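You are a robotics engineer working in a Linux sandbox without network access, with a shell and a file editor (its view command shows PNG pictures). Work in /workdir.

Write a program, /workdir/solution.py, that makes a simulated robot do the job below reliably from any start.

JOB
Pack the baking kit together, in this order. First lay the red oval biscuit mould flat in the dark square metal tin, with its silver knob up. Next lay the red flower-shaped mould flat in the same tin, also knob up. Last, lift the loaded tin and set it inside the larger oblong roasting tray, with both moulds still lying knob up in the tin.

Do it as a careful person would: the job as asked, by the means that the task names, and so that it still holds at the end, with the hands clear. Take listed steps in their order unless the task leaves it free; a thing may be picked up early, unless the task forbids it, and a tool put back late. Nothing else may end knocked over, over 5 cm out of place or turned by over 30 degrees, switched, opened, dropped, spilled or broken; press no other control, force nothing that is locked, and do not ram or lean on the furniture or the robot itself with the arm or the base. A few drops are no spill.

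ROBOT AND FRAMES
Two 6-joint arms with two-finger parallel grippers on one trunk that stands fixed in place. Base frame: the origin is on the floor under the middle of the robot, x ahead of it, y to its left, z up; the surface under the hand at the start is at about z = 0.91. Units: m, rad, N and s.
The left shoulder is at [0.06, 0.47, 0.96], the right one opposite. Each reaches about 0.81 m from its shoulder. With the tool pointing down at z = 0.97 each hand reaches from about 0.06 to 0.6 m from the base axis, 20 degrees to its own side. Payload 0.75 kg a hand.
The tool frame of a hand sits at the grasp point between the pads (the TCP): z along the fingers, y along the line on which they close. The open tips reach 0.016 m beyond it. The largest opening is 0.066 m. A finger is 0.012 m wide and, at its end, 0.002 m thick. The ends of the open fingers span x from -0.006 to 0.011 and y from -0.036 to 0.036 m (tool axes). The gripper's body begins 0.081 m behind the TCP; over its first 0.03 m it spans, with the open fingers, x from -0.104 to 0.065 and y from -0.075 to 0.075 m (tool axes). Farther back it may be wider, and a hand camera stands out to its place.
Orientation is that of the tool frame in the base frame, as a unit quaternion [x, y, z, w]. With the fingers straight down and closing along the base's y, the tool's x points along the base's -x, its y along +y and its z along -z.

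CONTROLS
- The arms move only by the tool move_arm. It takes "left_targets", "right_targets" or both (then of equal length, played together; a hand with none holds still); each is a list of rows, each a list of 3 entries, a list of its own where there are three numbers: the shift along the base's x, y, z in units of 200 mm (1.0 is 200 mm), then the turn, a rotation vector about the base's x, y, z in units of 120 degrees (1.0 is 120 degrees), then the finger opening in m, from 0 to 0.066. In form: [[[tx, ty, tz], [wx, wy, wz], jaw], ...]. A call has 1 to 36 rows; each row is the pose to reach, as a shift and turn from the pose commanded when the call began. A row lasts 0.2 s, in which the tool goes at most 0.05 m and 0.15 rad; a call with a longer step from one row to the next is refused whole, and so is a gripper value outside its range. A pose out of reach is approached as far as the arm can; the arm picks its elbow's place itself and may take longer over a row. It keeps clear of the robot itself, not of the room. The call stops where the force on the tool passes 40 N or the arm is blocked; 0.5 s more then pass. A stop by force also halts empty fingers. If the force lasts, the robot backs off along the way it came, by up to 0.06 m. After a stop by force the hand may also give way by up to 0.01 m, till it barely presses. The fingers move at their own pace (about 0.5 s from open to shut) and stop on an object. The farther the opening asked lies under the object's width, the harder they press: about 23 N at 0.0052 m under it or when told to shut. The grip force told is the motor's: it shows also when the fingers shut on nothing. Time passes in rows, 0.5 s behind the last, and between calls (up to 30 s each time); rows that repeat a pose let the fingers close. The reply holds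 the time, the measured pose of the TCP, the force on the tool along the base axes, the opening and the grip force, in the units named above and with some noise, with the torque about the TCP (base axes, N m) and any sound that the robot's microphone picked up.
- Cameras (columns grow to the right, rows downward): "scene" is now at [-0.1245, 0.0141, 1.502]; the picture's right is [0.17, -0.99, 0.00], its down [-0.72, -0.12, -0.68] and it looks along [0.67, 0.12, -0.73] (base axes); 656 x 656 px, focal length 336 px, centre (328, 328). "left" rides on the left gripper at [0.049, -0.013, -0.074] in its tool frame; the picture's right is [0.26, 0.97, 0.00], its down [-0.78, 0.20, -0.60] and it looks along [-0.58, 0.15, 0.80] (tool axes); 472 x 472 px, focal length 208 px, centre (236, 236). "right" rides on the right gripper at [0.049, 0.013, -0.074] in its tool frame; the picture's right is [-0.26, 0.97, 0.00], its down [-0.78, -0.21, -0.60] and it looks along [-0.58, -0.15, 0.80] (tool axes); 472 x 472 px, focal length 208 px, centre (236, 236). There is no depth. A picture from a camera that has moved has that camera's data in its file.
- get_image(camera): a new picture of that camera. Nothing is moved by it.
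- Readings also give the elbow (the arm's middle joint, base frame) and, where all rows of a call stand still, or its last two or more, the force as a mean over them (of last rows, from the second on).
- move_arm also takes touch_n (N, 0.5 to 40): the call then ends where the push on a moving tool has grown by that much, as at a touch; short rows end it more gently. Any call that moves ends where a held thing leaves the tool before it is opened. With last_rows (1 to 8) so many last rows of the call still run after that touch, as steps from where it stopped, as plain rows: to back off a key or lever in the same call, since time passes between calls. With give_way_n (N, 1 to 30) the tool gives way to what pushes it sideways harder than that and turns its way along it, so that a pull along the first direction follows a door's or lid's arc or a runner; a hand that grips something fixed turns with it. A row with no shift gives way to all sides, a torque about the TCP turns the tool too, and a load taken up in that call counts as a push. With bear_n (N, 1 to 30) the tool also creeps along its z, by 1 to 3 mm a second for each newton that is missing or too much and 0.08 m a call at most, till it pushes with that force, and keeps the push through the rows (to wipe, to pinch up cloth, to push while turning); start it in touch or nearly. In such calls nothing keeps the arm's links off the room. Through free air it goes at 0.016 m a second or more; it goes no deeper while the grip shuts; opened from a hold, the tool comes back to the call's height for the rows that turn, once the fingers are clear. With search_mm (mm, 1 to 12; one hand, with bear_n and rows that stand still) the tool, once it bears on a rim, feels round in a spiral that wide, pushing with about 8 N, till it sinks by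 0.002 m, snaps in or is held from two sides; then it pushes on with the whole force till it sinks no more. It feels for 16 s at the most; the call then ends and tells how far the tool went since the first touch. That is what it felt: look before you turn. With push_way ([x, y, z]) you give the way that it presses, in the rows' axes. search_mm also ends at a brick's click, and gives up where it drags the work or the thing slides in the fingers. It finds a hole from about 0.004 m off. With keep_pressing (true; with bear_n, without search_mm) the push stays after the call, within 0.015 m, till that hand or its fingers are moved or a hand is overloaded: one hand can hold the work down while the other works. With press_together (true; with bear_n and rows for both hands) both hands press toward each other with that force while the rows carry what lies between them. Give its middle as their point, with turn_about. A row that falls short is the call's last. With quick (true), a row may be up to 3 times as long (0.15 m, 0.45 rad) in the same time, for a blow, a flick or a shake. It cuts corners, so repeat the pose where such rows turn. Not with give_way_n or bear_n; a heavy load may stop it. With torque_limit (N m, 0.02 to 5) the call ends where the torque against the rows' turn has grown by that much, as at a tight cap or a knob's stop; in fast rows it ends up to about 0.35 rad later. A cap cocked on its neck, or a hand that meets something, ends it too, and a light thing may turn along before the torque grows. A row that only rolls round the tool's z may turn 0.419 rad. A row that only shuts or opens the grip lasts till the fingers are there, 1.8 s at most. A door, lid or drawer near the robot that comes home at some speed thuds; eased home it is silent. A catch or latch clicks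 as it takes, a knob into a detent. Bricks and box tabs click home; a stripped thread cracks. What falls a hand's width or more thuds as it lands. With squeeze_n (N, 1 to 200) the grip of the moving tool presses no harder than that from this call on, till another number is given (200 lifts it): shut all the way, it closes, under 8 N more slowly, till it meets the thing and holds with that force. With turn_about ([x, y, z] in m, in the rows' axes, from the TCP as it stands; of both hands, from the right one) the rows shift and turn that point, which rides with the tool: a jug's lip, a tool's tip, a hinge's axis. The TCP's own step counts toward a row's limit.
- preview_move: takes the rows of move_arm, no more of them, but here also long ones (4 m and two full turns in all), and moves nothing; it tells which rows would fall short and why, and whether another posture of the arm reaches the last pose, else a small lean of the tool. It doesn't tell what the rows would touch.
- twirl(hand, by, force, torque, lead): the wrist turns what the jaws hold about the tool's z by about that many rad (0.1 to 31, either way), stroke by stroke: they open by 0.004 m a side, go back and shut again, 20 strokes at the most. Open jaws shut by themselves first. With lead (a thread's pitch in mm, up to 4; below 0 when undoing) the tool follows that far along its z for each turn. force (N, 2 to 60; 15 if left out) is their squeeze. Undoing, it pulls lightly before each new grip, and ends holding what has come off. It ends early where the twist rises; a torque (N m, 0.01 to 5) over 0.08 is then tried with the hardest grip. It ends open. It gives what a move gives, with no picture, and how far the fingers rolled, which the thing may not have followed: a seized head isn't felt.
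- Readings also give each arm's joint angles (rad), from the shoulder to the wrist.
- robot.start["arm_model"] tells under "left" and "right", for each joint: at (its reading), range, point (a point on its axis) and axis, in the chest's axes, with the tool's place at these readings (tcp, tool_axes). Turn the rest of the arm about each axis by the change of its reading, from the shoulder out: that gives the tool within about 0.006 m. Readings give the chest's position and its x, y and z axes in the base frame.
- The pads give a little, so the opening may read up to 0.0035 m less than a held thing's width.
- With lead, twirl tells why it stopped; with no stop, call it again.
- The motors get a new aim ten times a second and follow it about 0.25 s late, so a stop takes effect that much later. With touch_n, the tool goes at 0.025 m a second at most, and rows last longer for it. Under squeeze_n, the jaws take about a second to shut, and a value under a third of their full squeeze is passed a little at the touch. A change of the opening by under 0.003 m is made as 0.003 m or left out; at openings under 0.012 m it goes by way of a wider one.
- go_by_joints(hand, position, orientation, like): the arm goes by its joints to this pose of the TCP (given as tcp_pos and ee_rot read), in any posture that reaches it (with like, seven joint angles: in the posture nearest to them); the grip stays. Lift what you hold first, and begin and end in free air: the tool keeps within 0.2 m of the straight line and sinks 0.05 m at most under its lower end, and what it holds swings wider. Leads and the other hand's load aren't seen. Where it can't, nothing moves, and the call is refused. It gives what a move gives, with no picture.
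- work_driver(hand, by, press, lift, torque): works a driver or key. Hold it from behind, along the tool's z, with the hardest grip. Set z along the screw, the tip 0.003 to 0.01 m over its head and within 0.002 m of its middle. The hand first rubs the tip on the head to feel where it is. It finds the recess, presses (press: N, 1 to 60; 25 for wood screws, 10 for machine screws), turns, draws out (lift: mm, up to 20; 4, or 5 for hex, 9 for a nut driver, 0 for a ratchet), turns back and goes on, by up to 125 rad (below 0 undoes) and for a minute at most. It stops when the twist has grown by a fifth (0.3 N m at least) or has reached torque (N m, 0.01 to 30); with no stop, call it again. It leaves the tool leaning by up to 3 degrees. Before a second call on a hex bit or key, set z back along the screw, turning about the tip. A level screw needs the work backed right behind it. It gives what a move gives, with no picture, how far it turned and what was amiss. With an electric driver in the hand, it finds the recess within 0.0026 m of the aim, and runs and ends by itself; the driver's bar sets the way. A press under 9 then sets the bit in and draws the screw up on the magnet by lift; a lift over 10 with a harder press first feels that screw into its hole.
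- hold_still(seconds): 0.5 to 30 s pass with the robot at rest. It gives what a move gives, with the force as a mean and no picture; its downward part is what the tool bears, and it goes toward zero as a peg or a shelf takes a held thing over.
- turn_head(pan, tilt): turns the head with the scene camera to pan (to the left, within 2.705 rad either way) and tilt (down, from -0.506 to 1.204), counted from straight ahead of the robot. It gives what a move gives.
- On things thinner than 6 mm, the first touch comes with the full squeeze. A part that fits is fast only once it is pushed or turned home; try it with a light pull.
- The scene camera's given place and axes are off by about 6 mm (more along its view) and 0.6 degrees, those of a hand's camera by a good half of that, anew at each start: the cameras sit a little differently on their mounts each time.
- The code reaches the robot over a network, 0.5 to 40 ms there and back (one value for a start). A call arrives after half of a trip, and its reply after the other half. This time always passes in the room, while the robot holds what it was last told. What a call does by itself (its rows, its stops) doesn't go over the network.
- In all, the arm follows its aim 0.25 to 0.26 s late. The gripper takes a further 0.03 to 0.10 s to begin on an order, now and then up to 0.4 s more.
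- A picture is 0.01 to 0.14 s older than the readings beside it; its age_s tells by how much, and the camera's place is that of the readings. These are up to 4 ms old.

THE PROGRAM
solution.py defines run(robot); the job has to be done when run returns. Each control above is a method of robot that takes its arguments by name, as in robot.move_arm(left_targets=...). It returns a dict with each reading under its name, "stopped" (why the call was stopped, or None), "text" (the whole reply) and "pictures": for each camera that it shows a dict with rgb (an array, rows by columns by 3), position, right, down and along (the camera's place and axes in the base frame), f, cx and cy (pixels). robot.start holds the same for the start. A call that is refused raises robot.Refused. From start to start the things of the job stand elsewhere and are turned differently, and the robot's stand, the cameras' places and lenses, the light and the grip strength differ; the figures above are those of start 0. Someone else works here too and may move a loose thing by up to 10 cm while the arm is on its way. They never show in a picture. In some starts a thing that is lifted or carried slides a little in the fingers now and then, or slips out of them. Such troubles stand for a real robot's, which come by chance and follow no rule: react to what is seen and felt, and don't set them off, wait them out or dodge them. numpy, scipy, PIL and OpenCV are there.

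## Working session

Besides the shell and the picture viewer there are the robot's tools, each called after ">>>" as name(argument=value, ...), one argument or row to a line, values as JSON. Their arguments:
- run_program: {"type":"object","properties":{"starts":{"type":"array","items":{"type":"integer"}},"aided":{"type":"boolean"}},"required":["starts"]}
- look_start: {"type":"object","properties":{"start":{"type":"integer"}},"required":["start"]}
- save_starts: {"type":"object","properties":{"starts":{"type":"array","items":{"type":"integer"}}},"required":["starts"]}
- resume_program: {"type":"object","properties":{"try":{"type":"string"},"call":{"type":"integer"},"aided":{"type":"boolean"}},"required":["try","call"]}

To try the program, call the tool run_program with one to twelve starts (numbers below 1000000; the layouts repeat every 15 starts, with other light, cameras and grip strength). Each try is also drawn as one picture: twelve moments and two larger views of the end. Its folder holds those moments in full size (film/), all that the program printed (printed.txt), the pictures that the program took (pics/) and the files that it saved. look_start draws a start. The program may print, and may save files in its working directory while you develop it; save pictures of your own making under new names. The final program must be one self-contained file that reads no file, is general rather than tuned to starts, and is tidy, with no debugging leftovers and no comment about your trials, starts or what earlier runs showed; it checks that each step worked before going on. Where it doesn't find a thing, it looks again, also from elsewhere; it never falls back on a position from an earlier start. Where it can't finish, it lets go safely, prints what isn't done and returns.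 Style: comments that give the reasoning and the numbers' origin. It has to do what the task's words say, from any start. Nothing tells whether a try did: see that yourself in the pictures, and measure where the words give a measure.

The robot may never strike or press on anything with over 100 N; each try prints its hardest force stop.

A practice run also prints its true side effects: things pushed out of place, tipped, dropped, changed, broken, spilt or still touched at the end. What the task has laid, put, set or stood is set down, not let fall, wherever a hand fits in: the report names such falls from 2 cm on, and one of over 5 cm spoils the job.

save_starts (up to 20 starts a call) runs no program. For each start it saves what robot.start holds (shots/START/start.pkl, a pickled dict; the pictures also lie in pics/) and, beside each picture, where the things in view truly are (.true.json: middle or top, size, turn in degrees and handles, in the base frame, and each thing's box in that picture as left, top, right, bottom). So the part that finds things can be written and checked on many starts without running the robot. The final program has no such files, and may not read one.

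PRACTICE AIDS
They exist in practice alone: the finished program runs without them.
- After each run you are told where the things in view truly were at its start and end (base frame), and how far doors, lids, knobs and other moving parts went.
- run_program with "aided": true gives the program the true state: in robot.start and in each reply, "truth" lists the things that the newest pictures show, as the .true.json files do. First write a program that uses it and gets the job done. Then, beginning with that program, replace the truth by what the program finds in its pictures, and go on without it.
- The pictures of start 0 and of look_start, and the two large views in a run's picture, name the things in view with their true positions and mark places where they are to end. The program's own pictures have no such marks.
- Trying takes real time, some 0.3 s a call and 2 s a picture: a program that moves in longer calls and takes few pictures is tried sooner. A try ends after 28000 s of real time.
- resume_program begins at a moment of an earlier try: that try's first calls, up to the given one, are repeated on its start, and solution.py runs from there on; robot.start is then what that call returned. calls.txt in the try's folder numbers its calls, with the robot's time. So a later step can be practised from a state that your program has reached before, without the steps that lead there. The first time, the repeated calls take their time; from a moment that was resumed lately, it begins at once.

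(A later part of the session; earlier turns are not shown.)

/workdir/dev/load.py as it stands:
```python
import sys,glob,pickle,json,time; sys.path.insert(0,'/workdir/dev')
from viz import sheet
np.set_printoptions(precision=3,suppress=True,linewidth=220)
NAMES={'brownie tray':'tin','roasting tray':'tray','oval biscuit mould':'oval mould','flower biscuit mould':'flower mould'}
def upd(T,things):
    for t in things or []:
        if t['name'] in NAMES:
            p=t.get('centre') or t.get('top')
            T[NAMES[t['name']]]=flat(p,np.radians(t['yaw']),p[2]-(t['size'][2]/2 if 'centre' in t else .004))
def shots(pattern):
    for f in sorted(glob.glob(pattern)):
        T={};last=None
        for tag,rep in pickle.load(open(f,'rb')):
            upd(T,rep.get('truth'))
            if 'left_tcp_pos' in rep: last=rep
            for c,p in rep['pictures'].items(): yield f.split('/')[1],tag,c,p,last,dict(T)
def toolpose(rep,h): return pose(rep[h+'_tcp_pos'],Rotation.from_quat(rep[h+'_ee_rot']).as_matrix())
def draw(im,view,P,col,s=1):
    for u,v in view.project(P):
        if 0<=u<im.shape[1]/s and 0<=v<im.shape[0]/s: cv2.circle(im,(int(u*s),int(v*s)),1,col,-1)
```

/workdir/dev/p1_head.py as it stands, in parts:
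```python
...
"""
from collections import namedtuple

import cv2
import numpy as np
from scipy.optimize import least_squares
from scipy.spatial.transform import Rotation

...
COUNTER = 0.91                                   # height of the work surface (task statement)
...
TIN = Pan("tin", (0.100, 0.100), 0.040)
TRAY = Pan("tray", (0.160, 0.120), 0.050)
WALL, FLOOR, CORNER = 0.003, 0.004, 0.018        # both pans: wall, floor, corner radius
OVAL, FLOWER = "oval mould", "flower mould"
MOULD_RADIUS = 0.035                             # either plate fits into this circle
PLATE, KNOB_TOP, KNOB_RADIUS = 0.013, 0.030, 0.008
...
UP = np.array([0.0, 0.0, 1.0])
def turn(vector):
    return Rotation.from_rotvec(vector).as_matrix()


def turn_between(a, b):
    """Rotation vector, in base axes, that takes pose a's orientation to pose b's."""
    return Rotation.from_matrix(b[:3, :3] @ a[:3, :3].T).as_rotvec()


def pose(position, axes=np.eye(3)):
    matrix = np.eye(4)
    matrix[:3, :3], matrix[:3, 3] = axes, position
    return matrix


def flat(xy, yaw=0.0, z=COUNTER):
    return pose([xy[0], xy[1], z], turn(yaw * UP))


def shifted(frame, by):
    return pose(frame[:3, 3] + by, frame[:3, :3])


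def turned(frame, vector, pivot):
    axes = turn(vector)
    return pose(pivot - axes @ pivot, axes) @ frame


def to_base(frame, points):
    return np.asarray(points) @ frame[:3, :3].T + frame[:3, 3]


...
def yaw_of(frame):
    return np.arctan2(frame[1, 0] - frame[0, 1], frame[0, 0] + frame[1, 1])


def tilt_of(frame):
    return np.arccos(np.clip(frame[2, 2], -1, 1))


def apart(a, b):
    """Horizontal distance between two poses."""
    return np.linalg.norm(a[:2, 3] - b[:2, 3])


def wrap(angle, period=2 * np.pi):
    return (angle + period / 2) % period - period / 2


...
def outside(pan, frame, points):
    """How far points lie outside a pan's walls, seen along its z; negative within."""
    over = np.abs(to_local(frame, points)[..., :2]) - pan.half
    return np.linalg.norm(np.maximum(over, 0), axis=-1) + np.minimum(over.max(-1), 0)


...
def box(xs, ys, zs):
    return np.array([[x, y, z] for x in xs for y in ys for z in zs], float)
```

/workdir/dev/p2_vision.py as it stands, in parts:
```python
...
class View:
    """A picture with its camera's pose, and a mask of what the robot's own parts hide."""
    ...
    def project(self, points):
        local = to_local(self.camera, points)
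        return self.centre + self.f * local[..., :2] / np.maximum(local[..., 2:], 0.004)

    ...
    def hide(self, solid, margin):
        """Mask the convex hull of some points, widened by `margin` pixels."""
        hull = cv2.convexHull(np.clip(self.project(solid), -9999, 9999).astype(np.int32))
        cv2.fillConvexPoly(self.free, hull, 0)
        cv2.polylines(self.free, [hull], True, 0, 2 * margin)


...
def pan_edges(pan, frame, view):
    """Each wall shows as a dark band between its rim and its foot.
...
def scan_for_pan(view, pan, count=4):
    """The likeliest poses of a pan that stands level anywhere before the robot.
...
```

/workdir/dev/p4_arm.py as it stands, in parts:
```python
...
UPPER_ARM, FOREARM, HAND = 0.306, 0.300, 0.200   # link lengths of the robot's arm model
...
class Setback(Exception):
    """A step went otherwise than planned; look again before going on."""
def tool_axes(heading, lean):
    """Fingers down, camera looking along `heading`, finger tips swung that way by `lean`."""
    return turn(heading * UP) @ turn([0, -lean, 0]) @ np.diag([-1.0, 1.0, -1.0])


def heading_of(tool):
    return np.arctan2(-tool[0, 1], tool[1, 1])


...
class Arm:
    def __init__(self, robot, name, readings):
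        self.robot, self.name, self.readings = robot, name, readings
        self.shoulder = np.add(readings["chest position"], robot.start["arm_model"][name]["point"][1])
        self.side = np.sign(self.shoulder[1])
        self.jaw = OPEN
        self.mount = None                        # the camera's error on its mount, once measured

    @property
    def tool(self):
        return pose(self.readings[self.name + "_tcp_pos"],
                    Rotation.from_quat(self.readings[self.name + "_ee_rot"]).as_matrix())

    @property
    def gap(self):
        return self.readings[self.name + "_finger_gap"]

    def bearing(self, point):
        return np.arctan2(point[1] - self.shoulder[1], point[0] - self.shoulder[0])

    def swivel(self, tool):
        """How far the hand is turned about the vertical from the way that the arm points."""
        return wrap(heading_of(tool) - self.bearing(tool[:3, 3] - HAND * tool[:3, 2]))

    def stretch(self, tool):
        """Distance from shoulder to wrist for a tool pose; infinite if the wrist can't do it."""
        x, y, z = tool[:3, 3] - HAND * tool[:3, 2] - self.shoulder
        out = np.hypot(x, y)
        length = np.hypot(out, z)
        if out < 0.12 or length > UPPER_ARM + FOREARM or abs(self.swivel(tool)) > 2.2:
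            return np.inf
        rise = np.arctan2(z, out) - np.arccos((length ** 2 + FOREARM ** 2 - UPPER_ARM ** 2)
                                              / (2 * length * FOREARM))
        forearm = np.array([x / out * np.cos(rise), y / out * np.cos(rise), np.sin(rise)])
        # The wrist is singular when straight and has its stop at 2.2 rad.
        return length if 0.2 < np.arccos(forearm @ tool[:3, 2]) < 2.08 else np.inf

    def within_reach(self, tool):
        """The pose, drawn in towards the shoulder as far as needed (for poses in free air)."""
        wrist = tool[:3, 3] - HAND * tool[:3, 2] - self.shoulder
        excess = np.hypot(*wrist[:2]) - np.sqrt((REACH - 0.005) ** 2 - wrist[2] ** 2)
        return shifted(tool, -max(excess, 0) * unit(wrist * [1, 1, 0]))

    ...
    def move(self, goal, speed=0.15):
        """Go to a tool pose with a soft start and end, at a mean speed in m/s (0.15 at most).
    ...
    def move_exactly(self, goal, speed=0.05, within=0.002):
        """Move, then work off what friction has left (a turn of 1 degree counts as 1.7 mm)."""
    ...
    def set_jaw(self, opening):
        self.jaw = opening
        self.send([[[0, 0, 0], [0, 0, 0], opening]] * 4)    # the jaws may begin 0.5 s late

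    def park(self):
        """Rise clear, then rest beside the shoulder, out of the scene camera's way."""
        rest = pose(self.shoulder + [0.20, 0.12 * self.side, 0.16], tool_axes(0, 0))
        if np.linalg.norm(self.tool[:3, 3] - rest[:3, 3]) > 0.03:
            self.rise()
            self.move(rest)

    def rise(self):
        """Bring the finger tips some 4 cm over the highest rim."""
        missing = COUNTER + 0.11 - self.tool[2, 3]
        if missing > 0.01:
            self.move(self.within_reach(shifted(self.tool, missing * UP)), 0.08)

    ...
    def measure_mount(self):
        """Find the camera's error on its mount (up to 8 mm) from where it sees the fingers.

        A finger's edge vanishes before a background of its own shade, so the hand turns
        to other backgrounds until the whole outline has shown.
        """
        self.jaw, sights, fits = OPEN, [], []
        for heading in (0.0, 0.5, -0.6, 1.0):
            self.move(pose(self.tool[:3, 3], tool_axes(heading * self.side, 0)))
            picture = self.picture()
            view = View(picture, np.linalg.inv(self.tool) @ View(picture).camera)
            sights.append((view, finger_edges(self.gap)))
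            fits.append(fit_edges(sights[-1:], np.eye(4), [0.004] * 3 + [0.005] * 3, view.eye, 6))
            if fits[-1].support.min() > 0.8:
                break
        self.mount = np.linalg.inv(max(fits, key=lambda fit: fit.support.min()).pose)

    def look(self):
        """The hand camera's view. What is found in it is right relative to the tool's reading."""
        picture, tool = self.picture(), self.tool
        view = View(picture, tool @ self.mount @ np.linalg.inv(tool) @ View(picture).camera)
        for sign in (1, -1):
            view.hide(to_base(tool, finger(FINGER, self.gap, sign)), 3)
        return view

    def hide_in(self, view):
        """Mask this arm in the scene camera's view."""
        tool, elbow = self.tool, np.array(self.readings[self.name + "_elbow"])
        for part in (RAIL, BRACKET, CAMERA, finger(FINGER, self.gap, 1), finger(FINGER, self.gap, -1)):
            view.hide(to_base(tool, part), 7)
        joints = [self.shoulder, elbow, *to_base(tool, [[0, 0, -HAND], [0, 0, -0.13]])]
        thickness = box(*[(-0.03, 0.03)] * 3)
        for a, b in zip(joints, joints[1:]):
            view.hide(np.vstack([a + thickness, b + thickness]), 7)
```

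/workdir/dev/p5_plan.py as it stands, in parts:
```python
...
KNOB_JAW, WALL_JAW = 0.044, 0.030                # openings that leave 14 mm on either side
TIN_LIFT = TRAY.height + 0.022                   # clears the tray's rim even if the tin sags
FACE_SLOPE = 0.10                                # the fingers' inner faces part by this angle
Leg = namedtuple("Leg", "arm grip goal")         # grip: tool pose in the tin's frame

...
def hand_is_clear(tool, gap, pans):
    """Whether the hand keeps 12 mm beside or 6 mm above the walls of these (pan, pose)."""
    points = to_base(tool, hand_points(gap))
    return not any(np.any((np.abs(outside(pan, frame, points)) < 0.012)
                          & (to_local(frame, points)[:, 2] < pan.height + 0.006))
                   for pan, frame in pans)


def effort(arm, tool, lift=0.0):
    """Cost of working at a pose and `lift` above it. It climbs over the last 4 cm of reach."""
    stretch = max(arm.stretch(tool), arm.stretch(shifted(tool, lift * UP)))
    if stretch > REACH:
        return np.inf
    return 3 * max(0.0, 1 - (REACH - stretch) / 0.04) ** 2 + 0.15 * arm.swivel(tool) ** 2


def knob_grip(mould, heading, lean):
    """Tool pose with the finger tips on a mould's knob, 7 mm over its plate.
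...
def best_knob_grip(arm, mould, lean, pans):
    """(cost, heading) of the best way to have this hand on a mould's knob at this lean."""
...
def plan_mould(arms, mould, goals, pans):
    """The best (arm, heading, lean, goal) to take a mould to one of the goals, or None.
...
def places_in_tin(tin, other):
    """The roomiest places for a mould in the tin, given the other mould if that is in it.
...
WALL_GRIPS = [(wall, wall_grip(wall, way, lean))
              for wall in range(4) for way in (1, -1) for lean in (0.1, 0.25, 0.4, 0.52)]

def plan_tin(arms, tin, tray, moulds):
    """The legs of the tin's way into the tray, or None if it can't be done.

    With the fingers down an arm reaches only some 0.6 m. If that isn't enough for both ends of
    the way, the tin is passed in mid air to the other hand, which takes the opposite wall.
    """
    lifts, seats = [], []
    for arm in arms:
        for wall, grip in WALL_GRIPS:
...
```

View /workdir/start0/pics/000_scene.png

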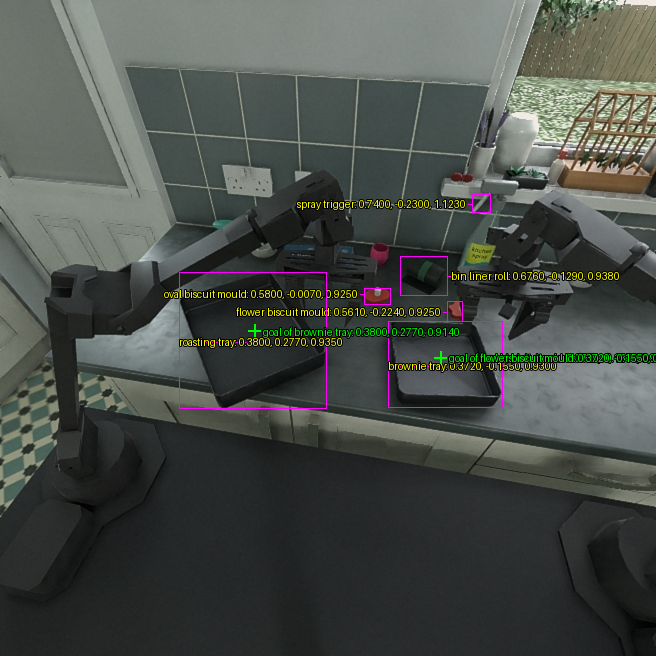

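```bash
cd /workdir; ls runs; ls runs/003_start1; cat dev/t5.py; echo ------; cat dev/t6.py; echo -----; cat dev/t7.py; nproc; free -g
```

```text
002_start0
003_start1
003_start11
003_start13
003_start2
003_start3
003_start5
003_start8
003_start9
calls.txt
film
film.png
log.pkl
pics
printed.txt
solution.py
exec(open('dev/p1_head.py').read()+open('dev/p2_vision.py').read()+open('dev/p3_mould.py').read()+open('dev/load.py').read())
mount=pickle.load(open('dev/mount.pkl','rb'))
def rep(ms,T):
    o=[]
    for m in ms:
        k=min((OVAL,FLOWER),key=lambda k:apart(T[k],m.pose))
        o.append(f"{k[:4]} {np.round((m.pose[:3,3]-T[k][:3,3])*1e3).astype(int)} t{np.degrees(tilt_of(m.pose)):.0f} o{m.misfit[OVAL]*1e3:.2f} f{m.misfit[FLOWER]*1e3:.2f} {int(m.knob_up)}{'' if min(m.misfit,key=m.misfit.get)==k else ' WRONG'}")
    return ' | '.join(sorted(o))
for run,tag,c,p,last,T in shots('runs/003_*/log.pkl'):
    t=time.time()
    if 'mould' in tag:
        tp=toolpose(last,c); v=View(p); v=View(p,tp@np.linalg.inv(mount[run,c])@np.linalg.inv(tp)@v.camera)
        for s in (1,-1): v.hide(to_base(tp,finger(FINGER,last[c+'_finger_gap'],s)),4)
        print(run,tag[4:14],rep(find_moulds(v,[],[.008,.05,.05],near=T[OVAL if 'oval' in tag else FLOWER]),T),round(time.time()-t,1))
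    elif c=='scene' and last['time_s']<20 and tag!='start':
        print(run,'scene',rep(find_moulds(View(p),[],[.005,.02,.02]),T),round(time.time()-t,1))
------
exec(open('dev/p1_head.py').read()+open('dev/p2_vision.py').read()+open('dev/p3_mould.py').read()+open('dev/load.py').read())
ims=[]
for run,tag,c,p,last,T in shots('runs/003_*/log.pkl'):
    if (c=='scene' and last['time_s']<20 and tag!='start' and run[9:] in('13','3','9','11')) or ('mould' in tag and run[9:] in ('3','9')):
        v=View(p); B,red=red_patches(v)
        for k in (OVAL,FLOWER):
            if c!='scene' and k[:4] not in tag: continue
            u=v.project(T[k][:3,3]+[0,0,.01]).astype(int); r=20 if c=='scene' else 80; s=160//r
            im=cv2.resize(np.pad(p['rgb'],((99,99),(99,99),(0,0)))[u[1]-r+99:u[1]+r+99,u[0]-r+99:u[0]+r+99],None,fx=s,fy=s,interpolation=cv2.INTER_NEAREST)
            for b in B:
                for q in (b[::2]-u+r)*s: cv2.circle(im,(int(q[0]),int(q[1])),0,(255,255,0),-1)
            ims.append(im)
sheet(ims,4,'/tmp/a.png')
-----
exec(open('dev/p1_head.py').read()+open('dev/p2_vision.py').read()+open('dev/p3_mould.py').read()+open('dev/load.py').read())
mount=pickle.load(open('dev/mount.pkl','rb')); D={OVAL:[],FLOWER:[]}
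for run,tag,c,p,last,T in shots('runs/003_*/log.pkl'):
    if 'mould' in tag:
        tp=toolpose(last,c); v=View(p); v=View(p,tp@np.linalg.inv(mount[run,c])@np.linalg.inv(tp)@v.camera)
        k=OVAL if 'oval' in tag else FLOWER
        B,_=red_patches(v); b=min(B,key=lambda b:np.linalg.norm(b.mean(0)-v.project(T[k][:3,3])))
        F,m=fit_mould(v,b,flat(v.on_level(b,.922).mean(0)),np.array([.008,.05,.05])); D[k].append((v,v.rays(b[::6]),F,T[k]))
ims=[]
for k,d in D.items():
    def miss(g,F,v,rays):
        s,w=to_local(F,v.eye),rays@F[:3,:3]; sl=w[:,:2]/w[:,2:]
        cr=lambda a,b:s[:2]+(np.linspace(a,b,9)[:,None,None]-s[2])*sl
        x,y=np.moveaxis(cr(.001,g[0]),-1,0); a=np.arctan2(y,x)
        R=1/np.hypot(np.cos(a)/g[3],np.sin(a)/g[4]) if k==OVAL else g[3]+g[4]*np.cos(6*a)+g[5]*np.cos(12*a)
        return np.maximum((np.hypot(x,y)-R).min(0),g[2]-np.linalg.norm(cr(g[0],g[1]),axis=-1).min(0))
    def res(x):
        r=[];Z=[]
        for (v,rays,F,T),o in zip(d,x[6:].reshape(-1,6)):
            G=shifted(turned(F,o[3:],F[:3,3]),o[:3]); r+=[miss(x,G,v,rays),o[3:]*.005]; Z.append(G[2,3]-.91)
        res.Z=np.array(Z)
        return np.r_[np.concatenate(r),np.mean(Z)*20,x[5]*.01]
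    r=least_squares(res,np.r_[.012,.029,.008,([.035,.025] if k==OVAL else [.03,.004]),0,np.zeros(6*len(d))],x_scale=.01)
    print(k,r.x[:6]*1e3,np.abs(r.fun).mean()*1e3,res.Z*1e3)
2
               total        used        free      shared  buff/cache   available
Mem:               3           0           3           0           0           3
Swap:              0           0           0
```

```bash
cd /workdir; df -h . | tail -1
python - <<'E'
import re
p='dev/p4_arm.py'; s=open(p).read()
s=s.replace('''        self.mount = None                        # the camera's error on its mount, once measured

    @property
    def tool(self):
        return pose(self.readings[self.name + "_tcp_pos"],
                    Rotation.from_quat(self.readings[self.name + "_ee_rot"]).as_matrix())
''','''        self.mount = None                        # the camera's error on its mount, once measured
        self.skew = np.eye(4)                    # how the tool is truly turned from its reading

    @property
    def reading(self):
        return pose(self.readings[self.name + "_tcp_pos"],
                    Rotation.from_quat(self.readings[self.name + "_ee_rot"]).as_matrix())

    @property
    def tool(self):
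        return self.reading @ self.skew
''')
s=s.replace('''    def swivel(self, tool):
        """How far the hand is turned about the vertical from the way that the arm points."""
        return wrap(heading_of(tool) - self.bearing(tool[:3, 3] - HAND * tool[:3, 2]))
''','''    def wrist(self, tool):
        return to_base(tool @ self.skew.T, [0, 0, -HAND])

    def swivel(self, tool):
        """How far the hand is turned about the vertical from the way that the arm points."""
        return wrap(heading_of(tool) - self.bearing(self.wrist(tool)))
''')
s=s.replace("x, y, z = tool[:3, 3] - HAND * tool[:3, 2] - self.shoulder","x, y, z = self.wrist(tool) - self.shoulder")
s=s.replace("wrist = tool[:3, 3] - HAND * tool[:3, 2] - self.shoulder","wrist = self.wrist(tool) - self.shoulder")
s=s.replace("view = View(picture, np.linalg.inv(self.tool) @ View(picture).camera)","view = View(picture, inv(self.reading) @ View(picture).camera)")
s=s.replace("view = View(picture, tool @ self.mount @ np.linalg.inv(tool) @ View(picture).camera)","view = View(picture, tool @ self.mount @ inv(self.reading) @ View(picture).camera)")
s=s.replace("np.linalg.inv","inv")
s=s.replace('''    def hide_in(self, view):
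        """Mask this arm in the scene camera's view."""''','''    def true_up(self, seen, known):
        """Learn the skew from a thing whose orientation is known. Gives its corrected pose."""
        tool, error = self.tool, turn_between(seen, known)
        self.skew = inv(self.reading) @ turned(tool, error, tool[:3, 3])
        return turned(seen, error, tool[:3, 3])

    def hide_in(self, view):
        """Mask this arm in another camera's view."""''')
open(p,'w').write(s)
p='dev/p1_head.py'; s=open(p).read()
s=s.replace("from collections import namedtuple\n","from collections import namedtuple\nfrom itertools import permutations\n").replace("import numpy as np\n","import numpy as np\nfrom numpy.linalg import inv\n")
open(p,'w').write(s)
p='dev/p5_plan.py'; s=open(p).read()
i=s.index("def plan_tin(")
s=s[:i]+'''def holds_on_tin(arms, tin, tray, moulds):
    """All (cost, hold) by which the tin can be lifted from where it lies."""
    holds = []
    for arm in arms:
        for wall, grip in WALL_GRIPS:
            tool = tin @ grip
            cost = effort(arm, tool, COUNTER + TIN_LIFT - tin[2, 3]) + leaning(grip)
            if cost < np.inf and hand_is_clear(tool, WALL_JAW, [(TRAY, tray)]):
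                if all(apart(mould, tool) > MOULD_RADIUS + WALL_JAW / 2 for mould in moulds):
                    holds.append((cost, Hold(arm, wall, grip)))
    return holds


def seats_in_tray(arms, tray):
    """All (cost, leg) that end with the tin standing in the tray.

    There are just 17 mm beside the tin, but 57 mm before and behind it. So the gripped wall has
    to face one of the tray's ends; the outer finger takes up 35 mm there.
    """
    seats = []
    for arm in arms:
        for wall, grip in WALL_GRIPS:
            for end in (0, np.pi):
                for towards, extra in ((-0.015, 0.0), (0.0, 0.2), (0.01, 0.6)):
                    seat = tray @ flat([0, 0], end, FLOOR) @ flat([towards, 0], -wall * np.pi / 2, 0)
                    cost = effort(arm, seat @ grip, TIN_LIFT - FLOOR) + leaning(grip) + extra
                    if cost < np.inf:
                        seats.append((cost, Leg(Hold(arm, wall, grip), seat)))
    return seats


def plan_tin(arms, holds, tin, tray):
    """The legs of the tin's way into the tray, beginning with one of the (cost, hold).

    With the fingers down an arm reaches only some 0.6 m. If that isn't enough for both ends of
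    the way, the tin is passed in mid air to the other hand, which takes the opposite wall.
    """
    def turning(hold, start, end):
        return 0.3 * abs(hold.arm.swivel(end @ hold.grip) - hold.arm.swivel(start @ hold.grip))

    def passing(hold, end):
        return np.array([effort(hold.arm, meeting @ hold.grip, 0.01) + turning(hold, meeting, end)
                         for meeting in meetings])

    meetings = [flat([x, y], yaw, COUNTER + TIN_LIFT) for x in (0.30, 0.36) for y in (-0.06, 0, 0.06)
                for yaw in np.radians(np.arange(0, 360, 15))]
    seats = [(cost, leg, passing(*leg)) for cost, leg in seats_in_tray(arms, tray)]
    options = []
    for lift_cost, hold in holds:
        giving = passing(hold, tin)
        for seat_cost, last, taking in seats:
            if last.hold.arm is hold.arm and last.hold.grip is hold.grip:
                options.append((lift_cost + seat_cost + turning(hold, tin, last.goal), [last]))
            elif last.hold.arm is not hold.arm and abs(last.hold.wall - hold.wall) == 2:
                k = np.argmin(giving + taking)
                options.append((lift_cost + seat_cost + giving[k] + taking[k] + 1.0,
                                [Leg(hold, meetings[k]), last]))
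    cost, legs = min(options, key=lambda option: option[0], default=(np.inf, None))
    if cost == np.inf:
        raise Setback("no hand can bring the tin into the tray from where it is")
    return legs


'''
s=s.replace('''Leg = namedtuple("Leg", "arm grip goal")         # grip: tool pose in the tin's frame''','''Hold = namedtuple("Hold", "arm wall grip")       # grip: tool pose in the tin's frame
Leg = namedtuple("Leg", "hold goal")''')
s=s.replace('''def holds_on_tin(''','''def leaning(grip):
    """Cost of a grip's lean: upright fingers hold a wall best."""
    return np.arccos(-grip[2, 2]) ** 2


def holds_on_tin(''')
open(p,'w').write(s)
E
cat > dev/p6_job.py <<'E'
# ---------------------------------------------------------------------------------------------
# The job
# ---------------------------------------------------------------------------------------------
# Doubt in a pan's pose before a fit (x, y, z and the turns about them), from the stated errors
# of the scene camera, of an arm's readings, and of their change over a short move.
SCENE_DOUBT = [0.012, 0.012, 0.012, 0.02, 0.02, 0.04]
ARM_DOUBT = [0.012, 0.012, 0.008, 0.04, 0.04, 0.05]
MOVE_DOUBT = [0.005, 0.005, 0.005, 0.025, 0.025, 0.025]
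HELD_DOUBT = [0.006, 0.006, 0.006, 0.07, 0.07, 0.04]


def find_pan(view, pan, last=None):
    """A pan's pose in the scene camera's view, or None."""
    guesses = scan_for_pan(view, pan) + ([] if last is None else [last])
    best = max((fit_pan(view, pan, guess, SCENE_DOUBT) for guess in guesses), key=lambda fit: fit.score)
    return best.pose if best.score > 0.45 else None


def standing(frame):
    """A pose put exactly on the counter, if it lies within the scene camera's error of that."""
    on_counter = tilt_of(frame) < 0.08 and frame[2, 3] < COUNTER + 0.03
    return flat(frame[:2, 3], yaw_of(frame)) if on_counter else frame


def solid(pan, frame):
    return to_base(frame, box((-pan.half[0], pan.half[0]), (-pan.half[1], pan.half[1]), (0, pan.height)))


class Packer:
    def __init__(self, robot):
        self.robot, self.readings = robot, dict(robot.start)
        self.arms = [Arm(robot, name, self.readings) for name in ("right", "left")]
        self.tin = self.tray = None              # poses as the scene camera saw them last
        self.moulds = {}
        self.recognised = {}                     # where a hand camera last saw each mould
        self.laid = set()                        # what has been set down in its place by hand

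    def overview(self):
        view = View(self.robot.get_image(camera="scene")["pictures"]["scene"])
        for arm in self.arms:
            arm.hide_in(view)
        return view

    def survey(self):
        for arm in self.arms:
            arm.park()
        for pan, tilt in ((0.0, 0.85), (0.3, 0.95), (-0.3, 0.75)):
            self.readings.update(self.robot.turn_head(pan=pan, tilt=tilt))
            view = self.overview()
            tin, tray = find_pan(view, TIN, self.tin), find_pan(view, TRAY, self.tray)
            if tin is None or tray is None:
                continue
            moulds = find_moulds(view, [(TIN, tin), (TRAY, tray)], [0.005, 0.02, 0.02])
            if len(moulds) >= 2:
                pair = min(permutations(moulds, 2),
                           key=lambda two: self.unlike(two[0], OVAL) + self.unlike(two[1], FLOWER))
                self.tin, self.tray, self.moulds = tin, tray, dict(zip((OVAL, FLOWER), pair))
                return
        raise Setback("not all four things can be seen")

    def unlike(self, mould, kind):
        known = kind in self.recognised and apart(self.recognised[kind], mould.pose) < 0.04
        return mould.misfit[kind] - 0.005 * known

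    def left_to_do(self):
        steps = [kind for kind, mould in self.moulds.items()
                 if not (kind in self.laid and mould.knob_up
                         and outside(TIN, self.tin, mould.pose[:3, 3]) < 0)]
        seated = (outside(TRAY, self.tray, solid(TIN, self.tin)).max() < 0.008
                  and tilt_of(self.tin) < 0.08)
        return steps + ([] if seated and TIN.name in self.laid else [TIN.name])

    def refit_tin(self, arm, view, tin, doubt):
        for other in self.arms:
            if other is not arm and apart(other.tool, tin) < 0.2:
                other.hide_in(view)
        fit = fit_pan(view, TIN, tin, doubt, arm.tool[:3, 3], 10)
        if fit.score < 0.45:
            raise Setback("the tin isn't where it was")
        return fit.pose

    def look_down_on_tin(self, arm, tin, spot, heading):
        if arm.mount is None:
            arm.measure_mount()
        arm.move(arm.within_reach(pose(spot, tool_axes(heading, 0)) @ pose([0.05, 0, -0.18])))
        view, before = arm.look(), arm.tool
        tin = arm.true_up(self.refit_tin(arm, view, tin, ARM_DOUBT), tin)
        view.camera = arm.tool @ inv(before) @ view.camera
        view.eye = view.camera[:3, 3]
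        return tin, view

    def sight_mould(self, view, kind, near, pans):
        found = None
        for mould in find_moulds(view, pans, [0.008, 0.05, 0.05], near=near):
            shape = min(mould.misfit, key=mould.misfit.get)
            if mould.misfit[shape] < 0.001:
                self.recognised[shape] = mould.pose
                found = mould.pose if shape == kind and mould.knob_up else found
        if found is None:
            raise Setback(f"the {kind} isn't where it was")
        return found

    def pack_mould(self, kind):
        tin, tray, mould = standing(self.tin), standing(self.tray), standing(self.moulds[kind].pose)
        other_kind = FLOWER if kind == OVAL else OVAL
        other = self.moulds[other_kind].pose
        other = other if outside(TIN, tin, other[:3, 3]) < 0 else None

        def plan(arms):
            found = plan_mould(arms, mould, places_in_tin(tin, other), [(TIN, tin), (TRAY, tray)])
            if found is None:
                raise Setback(f"the {kind} is out of reach")
            return found

        arm = plan(self.arms)[0]
        tin, view = self.look_down_on_tin(arm, tin, tin[:3, 3], arm.bearing(tin[:3, 3]))
        pans = [(TIN, tin), (TRAY, tray)]
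        if other is not None:
            other = self.sight_mould(view, other_kind, other, pans)
        _, heading, lean, goal = plan([arm])
        arm.jaw = KNOB_JAW
        back = -0.03 * np.array([np.cos(heading), np.sin(heading), 0])
        arm.move(arm.within_reach(shifted(knob_grip(mould, heading, lean), back + 0.07 * UP)))
        mould = self.sight_mould(arm.look(), kind, mould, pans)
        _, heading, lean, goal = plan([arm])
        arm.move(arm.within_reach(shifted(knob_grip(mould, heading, lean), 0.05 * UP)))
        arm.move_exactly(shifted(knob_grip(mould, heading, lean), 0.022 * UP), within=0.005)
        last, mould = mould, self.sight_mould(arm.look(), kind, mould, pans)
        if apart(last, mould) > 0.015:
            raise Setback(f"the {kind} has been moved")
        arm.move_exactly(knob_grip(mould, heading, lean))
        arm.set_jaw(0.0)
        if not 0.011 < arm.gap < 0.021:
            raise Setback(f"the fingers missed the {kind}'s knob")
        self.laid.discard(kind)
        spot = inv(tin) @ goal
        path = np.linspace(mould[:3, 3], goal[:3, 3], 30)
        rim = TRAY.height if outside(TRAY, tray, path).min() < MOULD_RADIUS + 0.025 else TIN.height
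        arm.move_exactly(arm.within_reach(shifted(arm.tool, (rim + 0.012) * UP)), 0.08, 0.005)
        heading = best_knob_grip(arm, goal, lean, pans)[1]
        arm.move(arm.within_reach(shifted(knob_grip(goal, heading, lean), (rim + 0.012 - FLOOR) * UP)), 0.1)
        view = arm.look()
        held = to_base(arm.tool, TIP) - (PLATE + 0.007) * UP
        ring = turn(np.arange(12)[:, None] * np.pi / 6 * UP)[:, :, 0] * MOULD_RADIUS
        view.hide(np.vstack([held + ring, held + ring + PLATE * UP]), 5)
        tin = self.refit_tin(arm, view, tin, MOVE_DOUBT)
        goal = tin @ spot
        tool = knob_grip(goal, heading, lean)
        arm.move_exactly(shifted(tool, 0.012 * UP), within=0.004)
        arm.move(shifted(tool, -0.004 * UP), 0.03)
        arm.set_jaw(KNOB_JAW)
        arm.rise()
        mould = self.sight_mould(arm.look(), kind, goal, [(TIN, tin)])
        if tilt_of(inv(tin) @ mould) > 0.2:
            raise Setback(f"the {kind} doesn't lie flat")
        self.laid.add(kind)

    def grip_tin(self, hold, tin):
        arm = hold.arm
        arm.jaw = WALL_JAW
        arm.move(arm.within_reach(tin @ shifted(hold.grip, 0.06 * UP)))
        arm.move_exactly(tin @ shifted(hold.grip, 0.044 * UP), within=0.005)
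        tin = self.refit_tin(arm, arm.look(), tin, MOVE_DOUBT)
        arm.move_exactly(tin @ hold.grip)
        arm.set_jaw(0.0)
        if not 0.001 < arm.gap < 0.008:
            raise Setback("the fingers missed the tin's wall")

    def carry(self, arm, goal, speed=0.08):
        """Bring the held tin to a pose in the scene camera's frame, and see where it has got to."""
        held = inv(arm.tool) @ self.tin
        try:
            arm.move_exactly(arm.within_reach(goal @ inv(held)), speed, 0.004)
        finally:
            self.tin = arm.tool @ held
        view = self.overview()
        fit = fit_pan(view, TIN, self.tin, HELD_DOUBT, arm.tool[:3, 3])
        if fit.score < 0.3:
            raise Setback("the tin isn't in the hand as it was")
        self.tin = fit.pose
        view.hide(solid(TIN, self.tin), 3)
        if fit_pan(view, TRAY, self.tray, np.multiply(SCENE_DOUBT, 0.1)).score < 0.5:
            self.tray = find_pan(view, TRAY)
            if self.tray is None:
                raise Setback("the tray isn't where it was")
        return np.abs(solid(TIN, self.tin) - solid(TIN, goal)).max()

    def pack_tin(self):
        tin, tray = standing(self.tin), standing(self.tray)
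        moulds = [mould.pose for mould in self.moulds.values()]
        hold = plan_tin(self.arms, holds_on_tin(self.arms, tin, tray, moulds), tin, tray)[0].hold
        tool = tin @ hold.grip
        seen, _ = self.look_down_on_tin(hold.arm, tin, [*tool[:2, 3], tin[2, 3]], heading_of(tool))
        self.grip_tin(hold, seen)
        self.laid.discard(TIN.name)
        self.carry(hold.arm, flat(self.tin[:2, 3], yaw_of(self.tin), self.tray[2, 3] + TIN_LIFT))
        for _ in range(6):
            tray, arm = self.tray, hold.arm
            sunk = (COUNTER - tray[2, 3]) * UP
            legs = plan_tin(self.arms, [(0, hold)], shifted(self.tin, sunk), standing(tray))
            goal = flat(legs[0].goal[:2, 3], yaw_of(legs[0].goal), tray[2, 3] + TIN_LIFT)
            if tilt_of(self.tin) > 0.04:
                self.carry(arm, flat(self.tin[:2, 3], yaw_of(self.tin), goal[2, 3]))
            for _ in range(4):
                miss = self.carry(arm, goal)
                if miss < 0.007 or self.tray is not tray:
                    break
            if self.tray is not tray:
                continue
            if len(legs) == 2:
                hold, tin = legs[1].hold, shifted(self.tin, sunk)
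                tool = tin @ hold.grip
                seen, _ = self.look_down_on_tin(hold.arm, tin, [*tool[:2, 3], tin[2, 3]], heading_of(tool))
                self.grip_tin(hold, seen)
                held = inv(hold.arm.tool) @ self.tin
                hold.arm.move(shifted(hold.arm.tool, 0.012 * UP), 0.05)
                arm.set_jaw(WALL_JAW)
                arm.move(arm.within_reach(shifted(arm.tool, 0.05 * UP)), 0.08)
                arm.park()
                self.tin = hold.arm.tool @ held
                self.carry(hold.arm, goal)
                continue
            self.carry(arm, shifted(goal, (FLOOR + 0.015 - TIN_LIFT) * UP), 0.05)
            seat = shifted(goal, (FLOOR - TIN_LIFT) * UP)
            arm.move(shifted(seat, -0.012 * UP) @ inv(self.tin) @ arm.tool, 0.03)
            self.tin = seat
            arm.set_jaw(WALL_JAW - 0.01)
            arm.rise()
            self.laid.add(TIN.name)
            return

    def let_go(self):
        for arm in self.arms:
            if arm.jaw == 0:
                arm.set_jaw(WALL_JAW)


def run(robot):
    packer = Packer(robot)
    for _ in range(7):
        try:
            packer.survey()
            steps = packer.left_to_do()
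            if not steps:
                print("The kit is packed.")
                return
            if steps[0] == TIN.name:
                packer.pack_tin()
            else:
                packer.pack_mould(steps[0])
        except Setback as setback:
            print(f"Setback: {setback}.")
            packer.let_go()
E
cat > dev/wrap.py <<'E'


# ======== development wrapper ========
import pickle as _pk, time as _tm, traceback as _tb, sys as _sys, os as _os
np.set_printoptions(precision=3,suppress=True,linewidth=220)
_NAMES={'brownie tray':'tin','roasting tray':'tray','oval biscuit mould':'oval mould','flower biscuit mould':'flower mould'}
_T={}; _LOG=[]; _TXT=[]; _IMS={}; _ST={'n':0,'pic':0,'cam':''}
def _say(*a): _TXT.append(' '.join(str(x) for x in a))
def _mm(v): return '['+' '.join('%d'%round(1000*x) for x in v)+']'
def _dg(v): return '['+' '.join('%.1f'%np.degrees(x) for x in v)+']'
def _upd(things):
    for t in things or []:
        if isinstance(t,dict) and t.get('name') in _NAMES:
            p=t.get('centre') or t.get('top')
            if p: _T[_NAMES[t['name']]]=flat(p,np.radians(t.get('yaw',0)),p[2]-({'tin':.02,'tray':.025}.get(_NAMES[t['name']],.015) if 'centre' in t else .004))
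class _Proxy:
    def __init__(s,r): s._r=r; s.start=r.start; s.Refused=r.Refused; _upd(r.start.get('truth')); _LOG.append(('start',{},_pack(r.start)))
    def __getattr__(s,name):
        f=getattr(s._r,name)
        def g(**kw):
            rep=f(**kw); _ST['n']+=1; _upd(rep.get('truth')); _LOG.append((name,kw,_pack(rep)))
            fr=_sys._getframe(1); who=[]
            while fr and fr.f_code.co_name!='run': who.append(fr.f_code.co_name); fr=fr.f_back
            who='/'.join(w for w in who[::-1] if w not in('send','picture','move'))
            if name=='get_image': _ST['pic']=_ST['n']; _ST['cam']=kw['camera']; _IMS[_ST['n']]=np.array(rep['pictures'][kw['camera']]['rgb'],np.uint8); _say(_ST['n'],'PIC',kw['camera'],who)
            elif name=='move_arm':
                h='left' if 'left_targets' in kw else 'right'; r=kw[h+'_targets']
                _say(_ST['n'],'t%.0f'%rep['time_s'],h[0],who,len(r),'by',_mm(np.array(r[-1][0])*.2),_dg(np.array(r[-1][1])*2.094),'at',_mm(rep[h+'_tcp_pos']),'gap %.1f'%(1e3*rep[h+'_finger_gap']),'F',np.round(rep[h+'_contact_force']).astype(int),rep['stopped'] or '',*[l for l in rep['text'].split('\n') if 'sound' in l.lower() or 'short' in l.lower()])
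            return rep
        return g
def _pack(rep):
    d=dict(rep); d['pictures']={c:{**p,'rgb':cv2.imencode('.png',np.asarray(p['rgb'],np.uint8))[1]} for c,p in (rep.get('pictures') or {}).items()}; return d
def _draw(view,P,col):
    im=_IMS.get(_ST['pic'])
    if im is None: return
    for u,v in view.project(P):
        if 0<=u<im.shape[1] and 0<=v<im.shape[0]: im[int(v),int(u)]=col; im[int(v),max(int(u)-1,0)]=col if im.shape[0]<600 else im[int(v),max(int(u)-1,0)]
def _err(name,F):
    if name not in _T: return ''
    return 'err '+_mm(F[:3,3]-_T[name][:3,3])+(' yaw %.1f'%np.degrees(wrap(yaw_of(F)-yaw_of(_T[name]),np.pi/2)) if name in('tin','tray') else '')
_fit_pan=fit_pan
def fit_pan(view,pan,guess,*a,**k):
    f=_fit_pan(view,pan,guess,*a,**k); _say('    fit',pan.name,'%.2f'%f.score,np.round(f.support,2),'at',_mm(f.pose[:3,3]),'yaw %.0f tilt %.1f'%(np.degrees(yaw_of(f.pose)),np.degrees(tilt_of(f.pose))),'moved',_mm(f.pose[:3,3]-guess[:3,3]),_dg(turn_between(guess,f.pose)),_err(pan.name,f.pose))
    if f.score>.4 or _sys._getframe(1).f_code.co_name[0]!='<': _draw(view,to_base(f.pose,pan_edges(pan,f.pose,view).point[::1 if _ST['cam']!='scene' else 2]),(255,255,0) if pan is TIN else (0,255,255))
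    return f
_find_moulds=find_moulds
def find_moulds(view,*a,**k):
    ms=_find_moulds(view,*a,**k)
    for m in ms:
        kind=min((OVAL,FLOWER),key=lambda q:apart(_T[q],m.pose) if q in _T else 9)
        _say('    mould o%.2f f%.2f'%(m.misfit[OVAL]*1e3,m.misfit[FLOWER]*1e3),'up',int(m.knob_up),'at',_mm(m.pose[:3,3]),'tilt %.1f'%np.degrees(tilt_of(m.pose)),kind[:4] if kind in _T else '',_err(kind,m.pose)); _draw(view,to_base(m.pose,np.linspace([0,0,0],[0,0,.03],30)),(0,255,0))
    return ms
_print=print
def print(*a): _say('PRINT',*a); _print(_ST['n'],*a)
_run=run
def run(robot):
    try: _run(_Proxy(robot))
    except Exception: _say(_tb.format_exc()); raise
    finally:
        open('debug.txt','w').write('\n'.join(_TXT)+'\n')
        if not getattr(robot,'replay',False): _pk.dump(_LOG,open('log.pkl','wb'))
        _pk.dump({n:cv2.imencode('.jpg',im[...,::-1],[1,92])[1] for n,im in _IMS.items()},open('marks.pkl','wb'))
E
cat > dev/build.sh <<'E'
#!/bin/bash
cd /workdir
cat dev/p[1-9]_*.py > solution.py
[ "$1" = final ] || cat dev/wrap.py >> solution.py
python -m py_compile solution.py && wc -l solution.py
E
chmod +x dev/build.sh; dev/build.sh
cat > dev/marks.py <<'E'
import sys,pickle,cv2,numpy as np
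d=pickle.load(open(sys.argv[1]+'/marks.pkl','rb')); ns=[int(a) for a in sys.argv[2:]] or sorted(d)
ims=[]
for n in ns:
    im=cv2.imdecode(d[n],1)
    if im.shape[0]>600: im=cv2.resize(im[170:460,130:530],None,fx=1.18,fy=1.18); im=np.pad(im,((0,472-im.shape[0]),(0,0),(0,0)))
    im=(255*(im/255.)**.7).astype(np.uint8); cv2.putText(im,str(n),(5,22),0,.8,(0,255,255),2); ims.append(im[:472,:472])
c=min(4,len(ims)) if len(ims)!=4 else 2
while len(ims)%c: ims.append(ims[0]*0)
cv2.imwrite('/tmp/a.png',np.vstack([np.hstack(ims[i:i+c]) for i in range(0,len(ims),c)]))
E
```

```text
/dev/vda        252G  1.7G   80G   2% /
1127 solution.py
```

>>> run_program(
  starts=[1],
  aided=true,
)

```text
start 1: the program ran to its end; ended at 51 s after 27 calls; force stops 0; side effects: none; picture: runs/004_start1/film.png
truly, at the start (base frame, m): oval biscuit mould middle [0.569, -0.071, 0.925], turned 107.0 degrees; brownie tray top [0.324, -0.232, 0.914], turned 170.0 degrees; flower biscuit mould middle [0.553, -0.386, 0.925], turned 163.0 degrees; brownie tray middle [0.324, -0.232, 0.93], turned 170.0 degrees; roasting tray top [0.373, 0.105, 0.914], turned 96.0 degrees; spray trigger middle [0.74, -0.28, 1.123], turned to -0.0 degrees (shut 0.0, open 22.0); gate key middle [0.705, 0.386, 0.911], turned -125.0 degrees; kitchen spray bottle middle [0.74, -0.313, 1.044], turned -90.0 degrees; bin liner roll middle [0.676, -0.179, 0.938], turned -122.0 degrees; shed key middle [0.731, 0.459, 0.911], turned -70.0 degrees; small white bowl middle [0.72, 0.298, 0.933], turned -90.0 degrees; roasting tray middle [0.373, 0.105, 0.935], turned 96.0 degrees; dog brush middle [0.8, 0.44, 0.935], turned -96.0 degrees; window top drawer middle [0.452, -0.589, 0.768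], slid to 0.0 (shut 0.0, open 0.42); back door socket left switch middle [0.831, 0.373, 1.109], turned to -9.0 degrees (shut -9.0, open 9.0); back door socket right switch middle [0.831, 0.355, 1.109], turned to -9.0 degrees (shut -9.0, open 9.0)
truly, at the end (base frame, m): oval biscuit mould middle [0.656, -0.032, 0.925], turned 105.0 degrees; brownie tray top [0.324, -0.232, 0.914], turned 170.0 degrees; flower biscuit mould middle [0.553, -0.386, 0.925], turned 163.0 degrees; brownie tray middle [0.324, -0.232, 0.93], turned 170.0 degrees; roasting tray top [0.373, 0.105, 0.914], turned 96.0 degrees; window top drawer middle [0.452, -0.589, 0.768], slid to 0.0 (shut 0.0, open 0.42)
truly, parts that move: spray trigger turns from 0 (shut) to 22 (open) degrees: -0 at the start, -0 to -0 on the way, -0 at the end; window top drawer slides from 0 (shut) to 420 (open) mm: 0 at the start, 0 to 0 on the way, 0 at the end; back door socket left switch turns from -9 (shut) to 9 (open) degrees: -9 at the start, -9 to -9 on the way, -9 at the end; back door socket right switch turns from -9 (shut) to 9 (open) degrees: -9 at the start, -9 to -9 on the way, -9 at the end; extractor wall switch turns from -9 (shut) to 9 (open) degrees: -9 at the start, -9 to -9 on the way, -9 at the end
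13 Setback: the oval mould isn't where it was.
17 Setback: the oval mould is out of reach.
19 Setback: the oval mould is out of reach.
21 Setback: the oval mould is out of reach.
23 Setback: the oval mould is out of reach.
25 Setback: the oval mould is out of reach.
27 Setback: the oval mould is out of reach.
```

```bash
cd /workdir; head -40 runs/004_start1/debug.txt; python dev/marks.py runs/004_start1 4 6 8 13 17 2>&1 | tail -1; python -c "
import pickle;print(sorted(pickle.load(open('runs/004_start1/marks.pkl','rb'))))"
```

```text
1 t3 r survey/park 10 by [-112 -261 8] [0.3 -0.5 -0.0] at [261 -591 1120] gap 65.9 F [ 3 -2  0] 
2 t4 l survey/park 7 by [-137 119 12] [0.0 -0.6 0.0] at [264 591 1121] gap 65.9 F [10  5  6] 
4 PIC scene survey/overview
    fit tin 0.83 [0.23 1.   0.99 0.97] at [328 -237 927] yaw 80 tilt 0.6 moved [-14 5 17] [-0.5 -0.5 1.6] err [4 -5 17] yaw -0.4
    fit tin 0.73 [0.8  0.98 0.94 0.07] at [354 159 916] yaw 6 tilt 0.4 moved [-6 0 6] [-0.1 -0.4 0.3] err [30 391 6] yaw 16.3
    fit tin 0.73 [0.88 0.06 0.89 0.99] at [369 34 915] yaw 6 tilt 0.3 moved [-5 2 5] [-0.1 -0.2 0.3] err [45 266 5] yaw 16.3
    fit tin 0.87 [0.42 1.   0.99 0.97] at [327 -237 928] yaw 80 tilt 0.6 moved [-23 -17 18] [-0.4 -0.4 1.6] err [3 -5 18] yaw -0.4
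    fit tray 0.82 [0.99 0.82 0.99 0.49] at [380 98 917] yaw 96 tilt 0.9 moved [-7 0 7] [0.2 -0.9 0.2] err [7 -7 7] yaw 0.2
    fit tray 0.80 [0.99 0.81 0.99 0.44] at [378 97 919] yaw 96 tilt 0.6 moved [37 3 9] [-0.2 -0.6 2.8] err [5 -8 9] yaw -0.2
    fit tray 0.50 [0.9  0.33 0.39 0.38] at [635 116 909] yaw 6 tilt 0.8 moved [0 0 -1] [0.4 0.7 -0.2] err [262 11 -1] yaw -0.2
    fit tray 0.34 [0.08 0.59 0.69 0.04] at [281 -214 909] yaw 170 tilt 0.2 moved [-2 -5 -1] [-0.1 0.0 -1.2] err [-92 -319 -1] yaw -16.2
    mould o1.15 f2.30 up 1 at [588 -81 917] tilt 1.3 oval err [19 -10 7]
    mould o2.24 f1.09 up 1 at [585 -410 911] tilt 0.2 flow err [32 -24 1]
5 t10 r pack_mould/look_down_on_tin/measure_mount 2 by [0 0 0] [-0.6 0.1 0.1] at [260 -591 1121] gap 65.9 F [ 2 -1 -1] 
6 PIC right pack_mould/look_down_on_tin/measure_mount
7 t13 r pack_mould/look_down_on_tin 11 by [29 322 -31] [-0.6 -0.1 41.2] at [287 -271 1090] gap 65.9 F [-7 -8 -8] 
8 PIC right pack_mould/look_down_on_tin/look
    fit tin 0.97 [0.99 1.   0.99 0.9 ] at [329 -245 906] yaw 81 tilt 3.0 moved [2 -9 -4] [-3.0 -0.2 1.1] err [5 -13 -4] yaw 0.7
9 t16 r pack_mould 12 by [274 171 -75] [20.8 -29.1 -4.0] at [559 -99 1009] gap 44.0 F [-16 -13  -4] 
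10 PIC right pack_mould/look
    mould o0.38 f1.85 up 1 at [571 -70 904] tilt 1.9 oval err [2 1 -6]
11 t18 r pack_mould 5 by [11 26 -20] [0.3 1.6 21.4] at [570 -71 990] gap 44.0 F [-23 -15  -6] 
12 t19 r pack_mould/move_exactly 3 by [-1 -2 -28] [-0.7 0.1 0.2] at [570 -72 966] gap 44.0 F [-6 -5  1] 
13 PIC right pack_mould/look
PRINT Setback: the oval mould isn't where it was.
14 t20 r survey/park/rise 4 by [0 0 54] [0.0 0.0 0.0] at [571 -73 1016] gap 44.0 F [-24 -15  -8] 
15 t25 r survey/park 21 by [-311 -517 104] [-19.2 31.7 -56.2] at [261 -589 1124] gap 44.0 F [-5  4 -9] 
17 PIC scene survey/overview
    fit tin 0.83 [0.22 1.   0.99 0.97] at [327 -237 927] yaw 80 tilt 0.6 moved [-14 5 17] [-0.5 -0.4 1.6] err [3 -5 17] yaw -0.4
    fit tin 0.71 [ 0.78  0.98  0.93 -0.  ] at [354 159 916] yaw 6 tilt 0.5 moved [-7 0 6] [-0.2 -0.4 0.3] err [30 391 6] yaw 16.3
    fit tin 0.72 [0.88 0.02 0.88 0.99] at [369 34 916] yaw 6 tilt 0.3 moved [-5 -2 6] [-0.1 -0.2 0.4] err [45 266 6] yaw 16.4
    fit tin 0.87 [0.4  1.   0.99 0.97] at [327 -237 928] yaw 80 tilt 0.6 moved [-23 -17 18] [-0.4 -0.4 1.6] err [3 -5 18] yaw -0.4
    fit tin 0.92 [0.65 0.99 0.99 0.98] at [324 -235 931] yaw 80 tilt 0.6 moved [-3 2 3] [-0.1 0.1 0.1] err [0 -3 21] yaw -0.2
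    fit tray 0.81 [0.99 0.77 0.98 0.5 ] at [380 98 917] yaw 96 tilt 0.8 moved [-7 0 7] [0.1 -0.8 0.2] err [7 -7 7] yaw 0.2
    fit tray 0.80 [0.99 0.79 0.99 0.45] at [378 97 919] yaw 96 tilt 0.5 moved [37 3 9] [-0.2 -0.5 2.8] err [5 -8 9] yaw -0.2
    fit tray 0.48 [0.73 0.06 0.43 0.73] at [470 66 907] yaw 7 tilt 0.4 moved [-2 3 -3] [-0.4 -0.0 0.7] err [97 -39 -3] yaw 0.7
    fit tray 0.47 [0.9  0.32 0.36 0.3 ] at [635 116 909] yaw 6 tilt 0.8 moved [0 0 -1] [0.4 0.7 -0.5] err [262 11 -1] yaw -0.5
    fit tray 0.84 [0.99 0.82 0.99 0.56] at [381 98 917] yaw 96 tilt 1.2 moved [0 0 0] [-0.1 -0.3 0.0] err [8 -7 7] yaw 0.2
    mould o1.23 f2.42 up 1 at [675 -41 919] tilt 1.5 oval err [19 -9 9]
    mould o2.21 f1.17 up 1 at [585 -410 911] tilt 0.2 flow err [32 -24 1]
[4, 6, 8, 10, 13, 17, 19, 21, 23, 25, 27]
```

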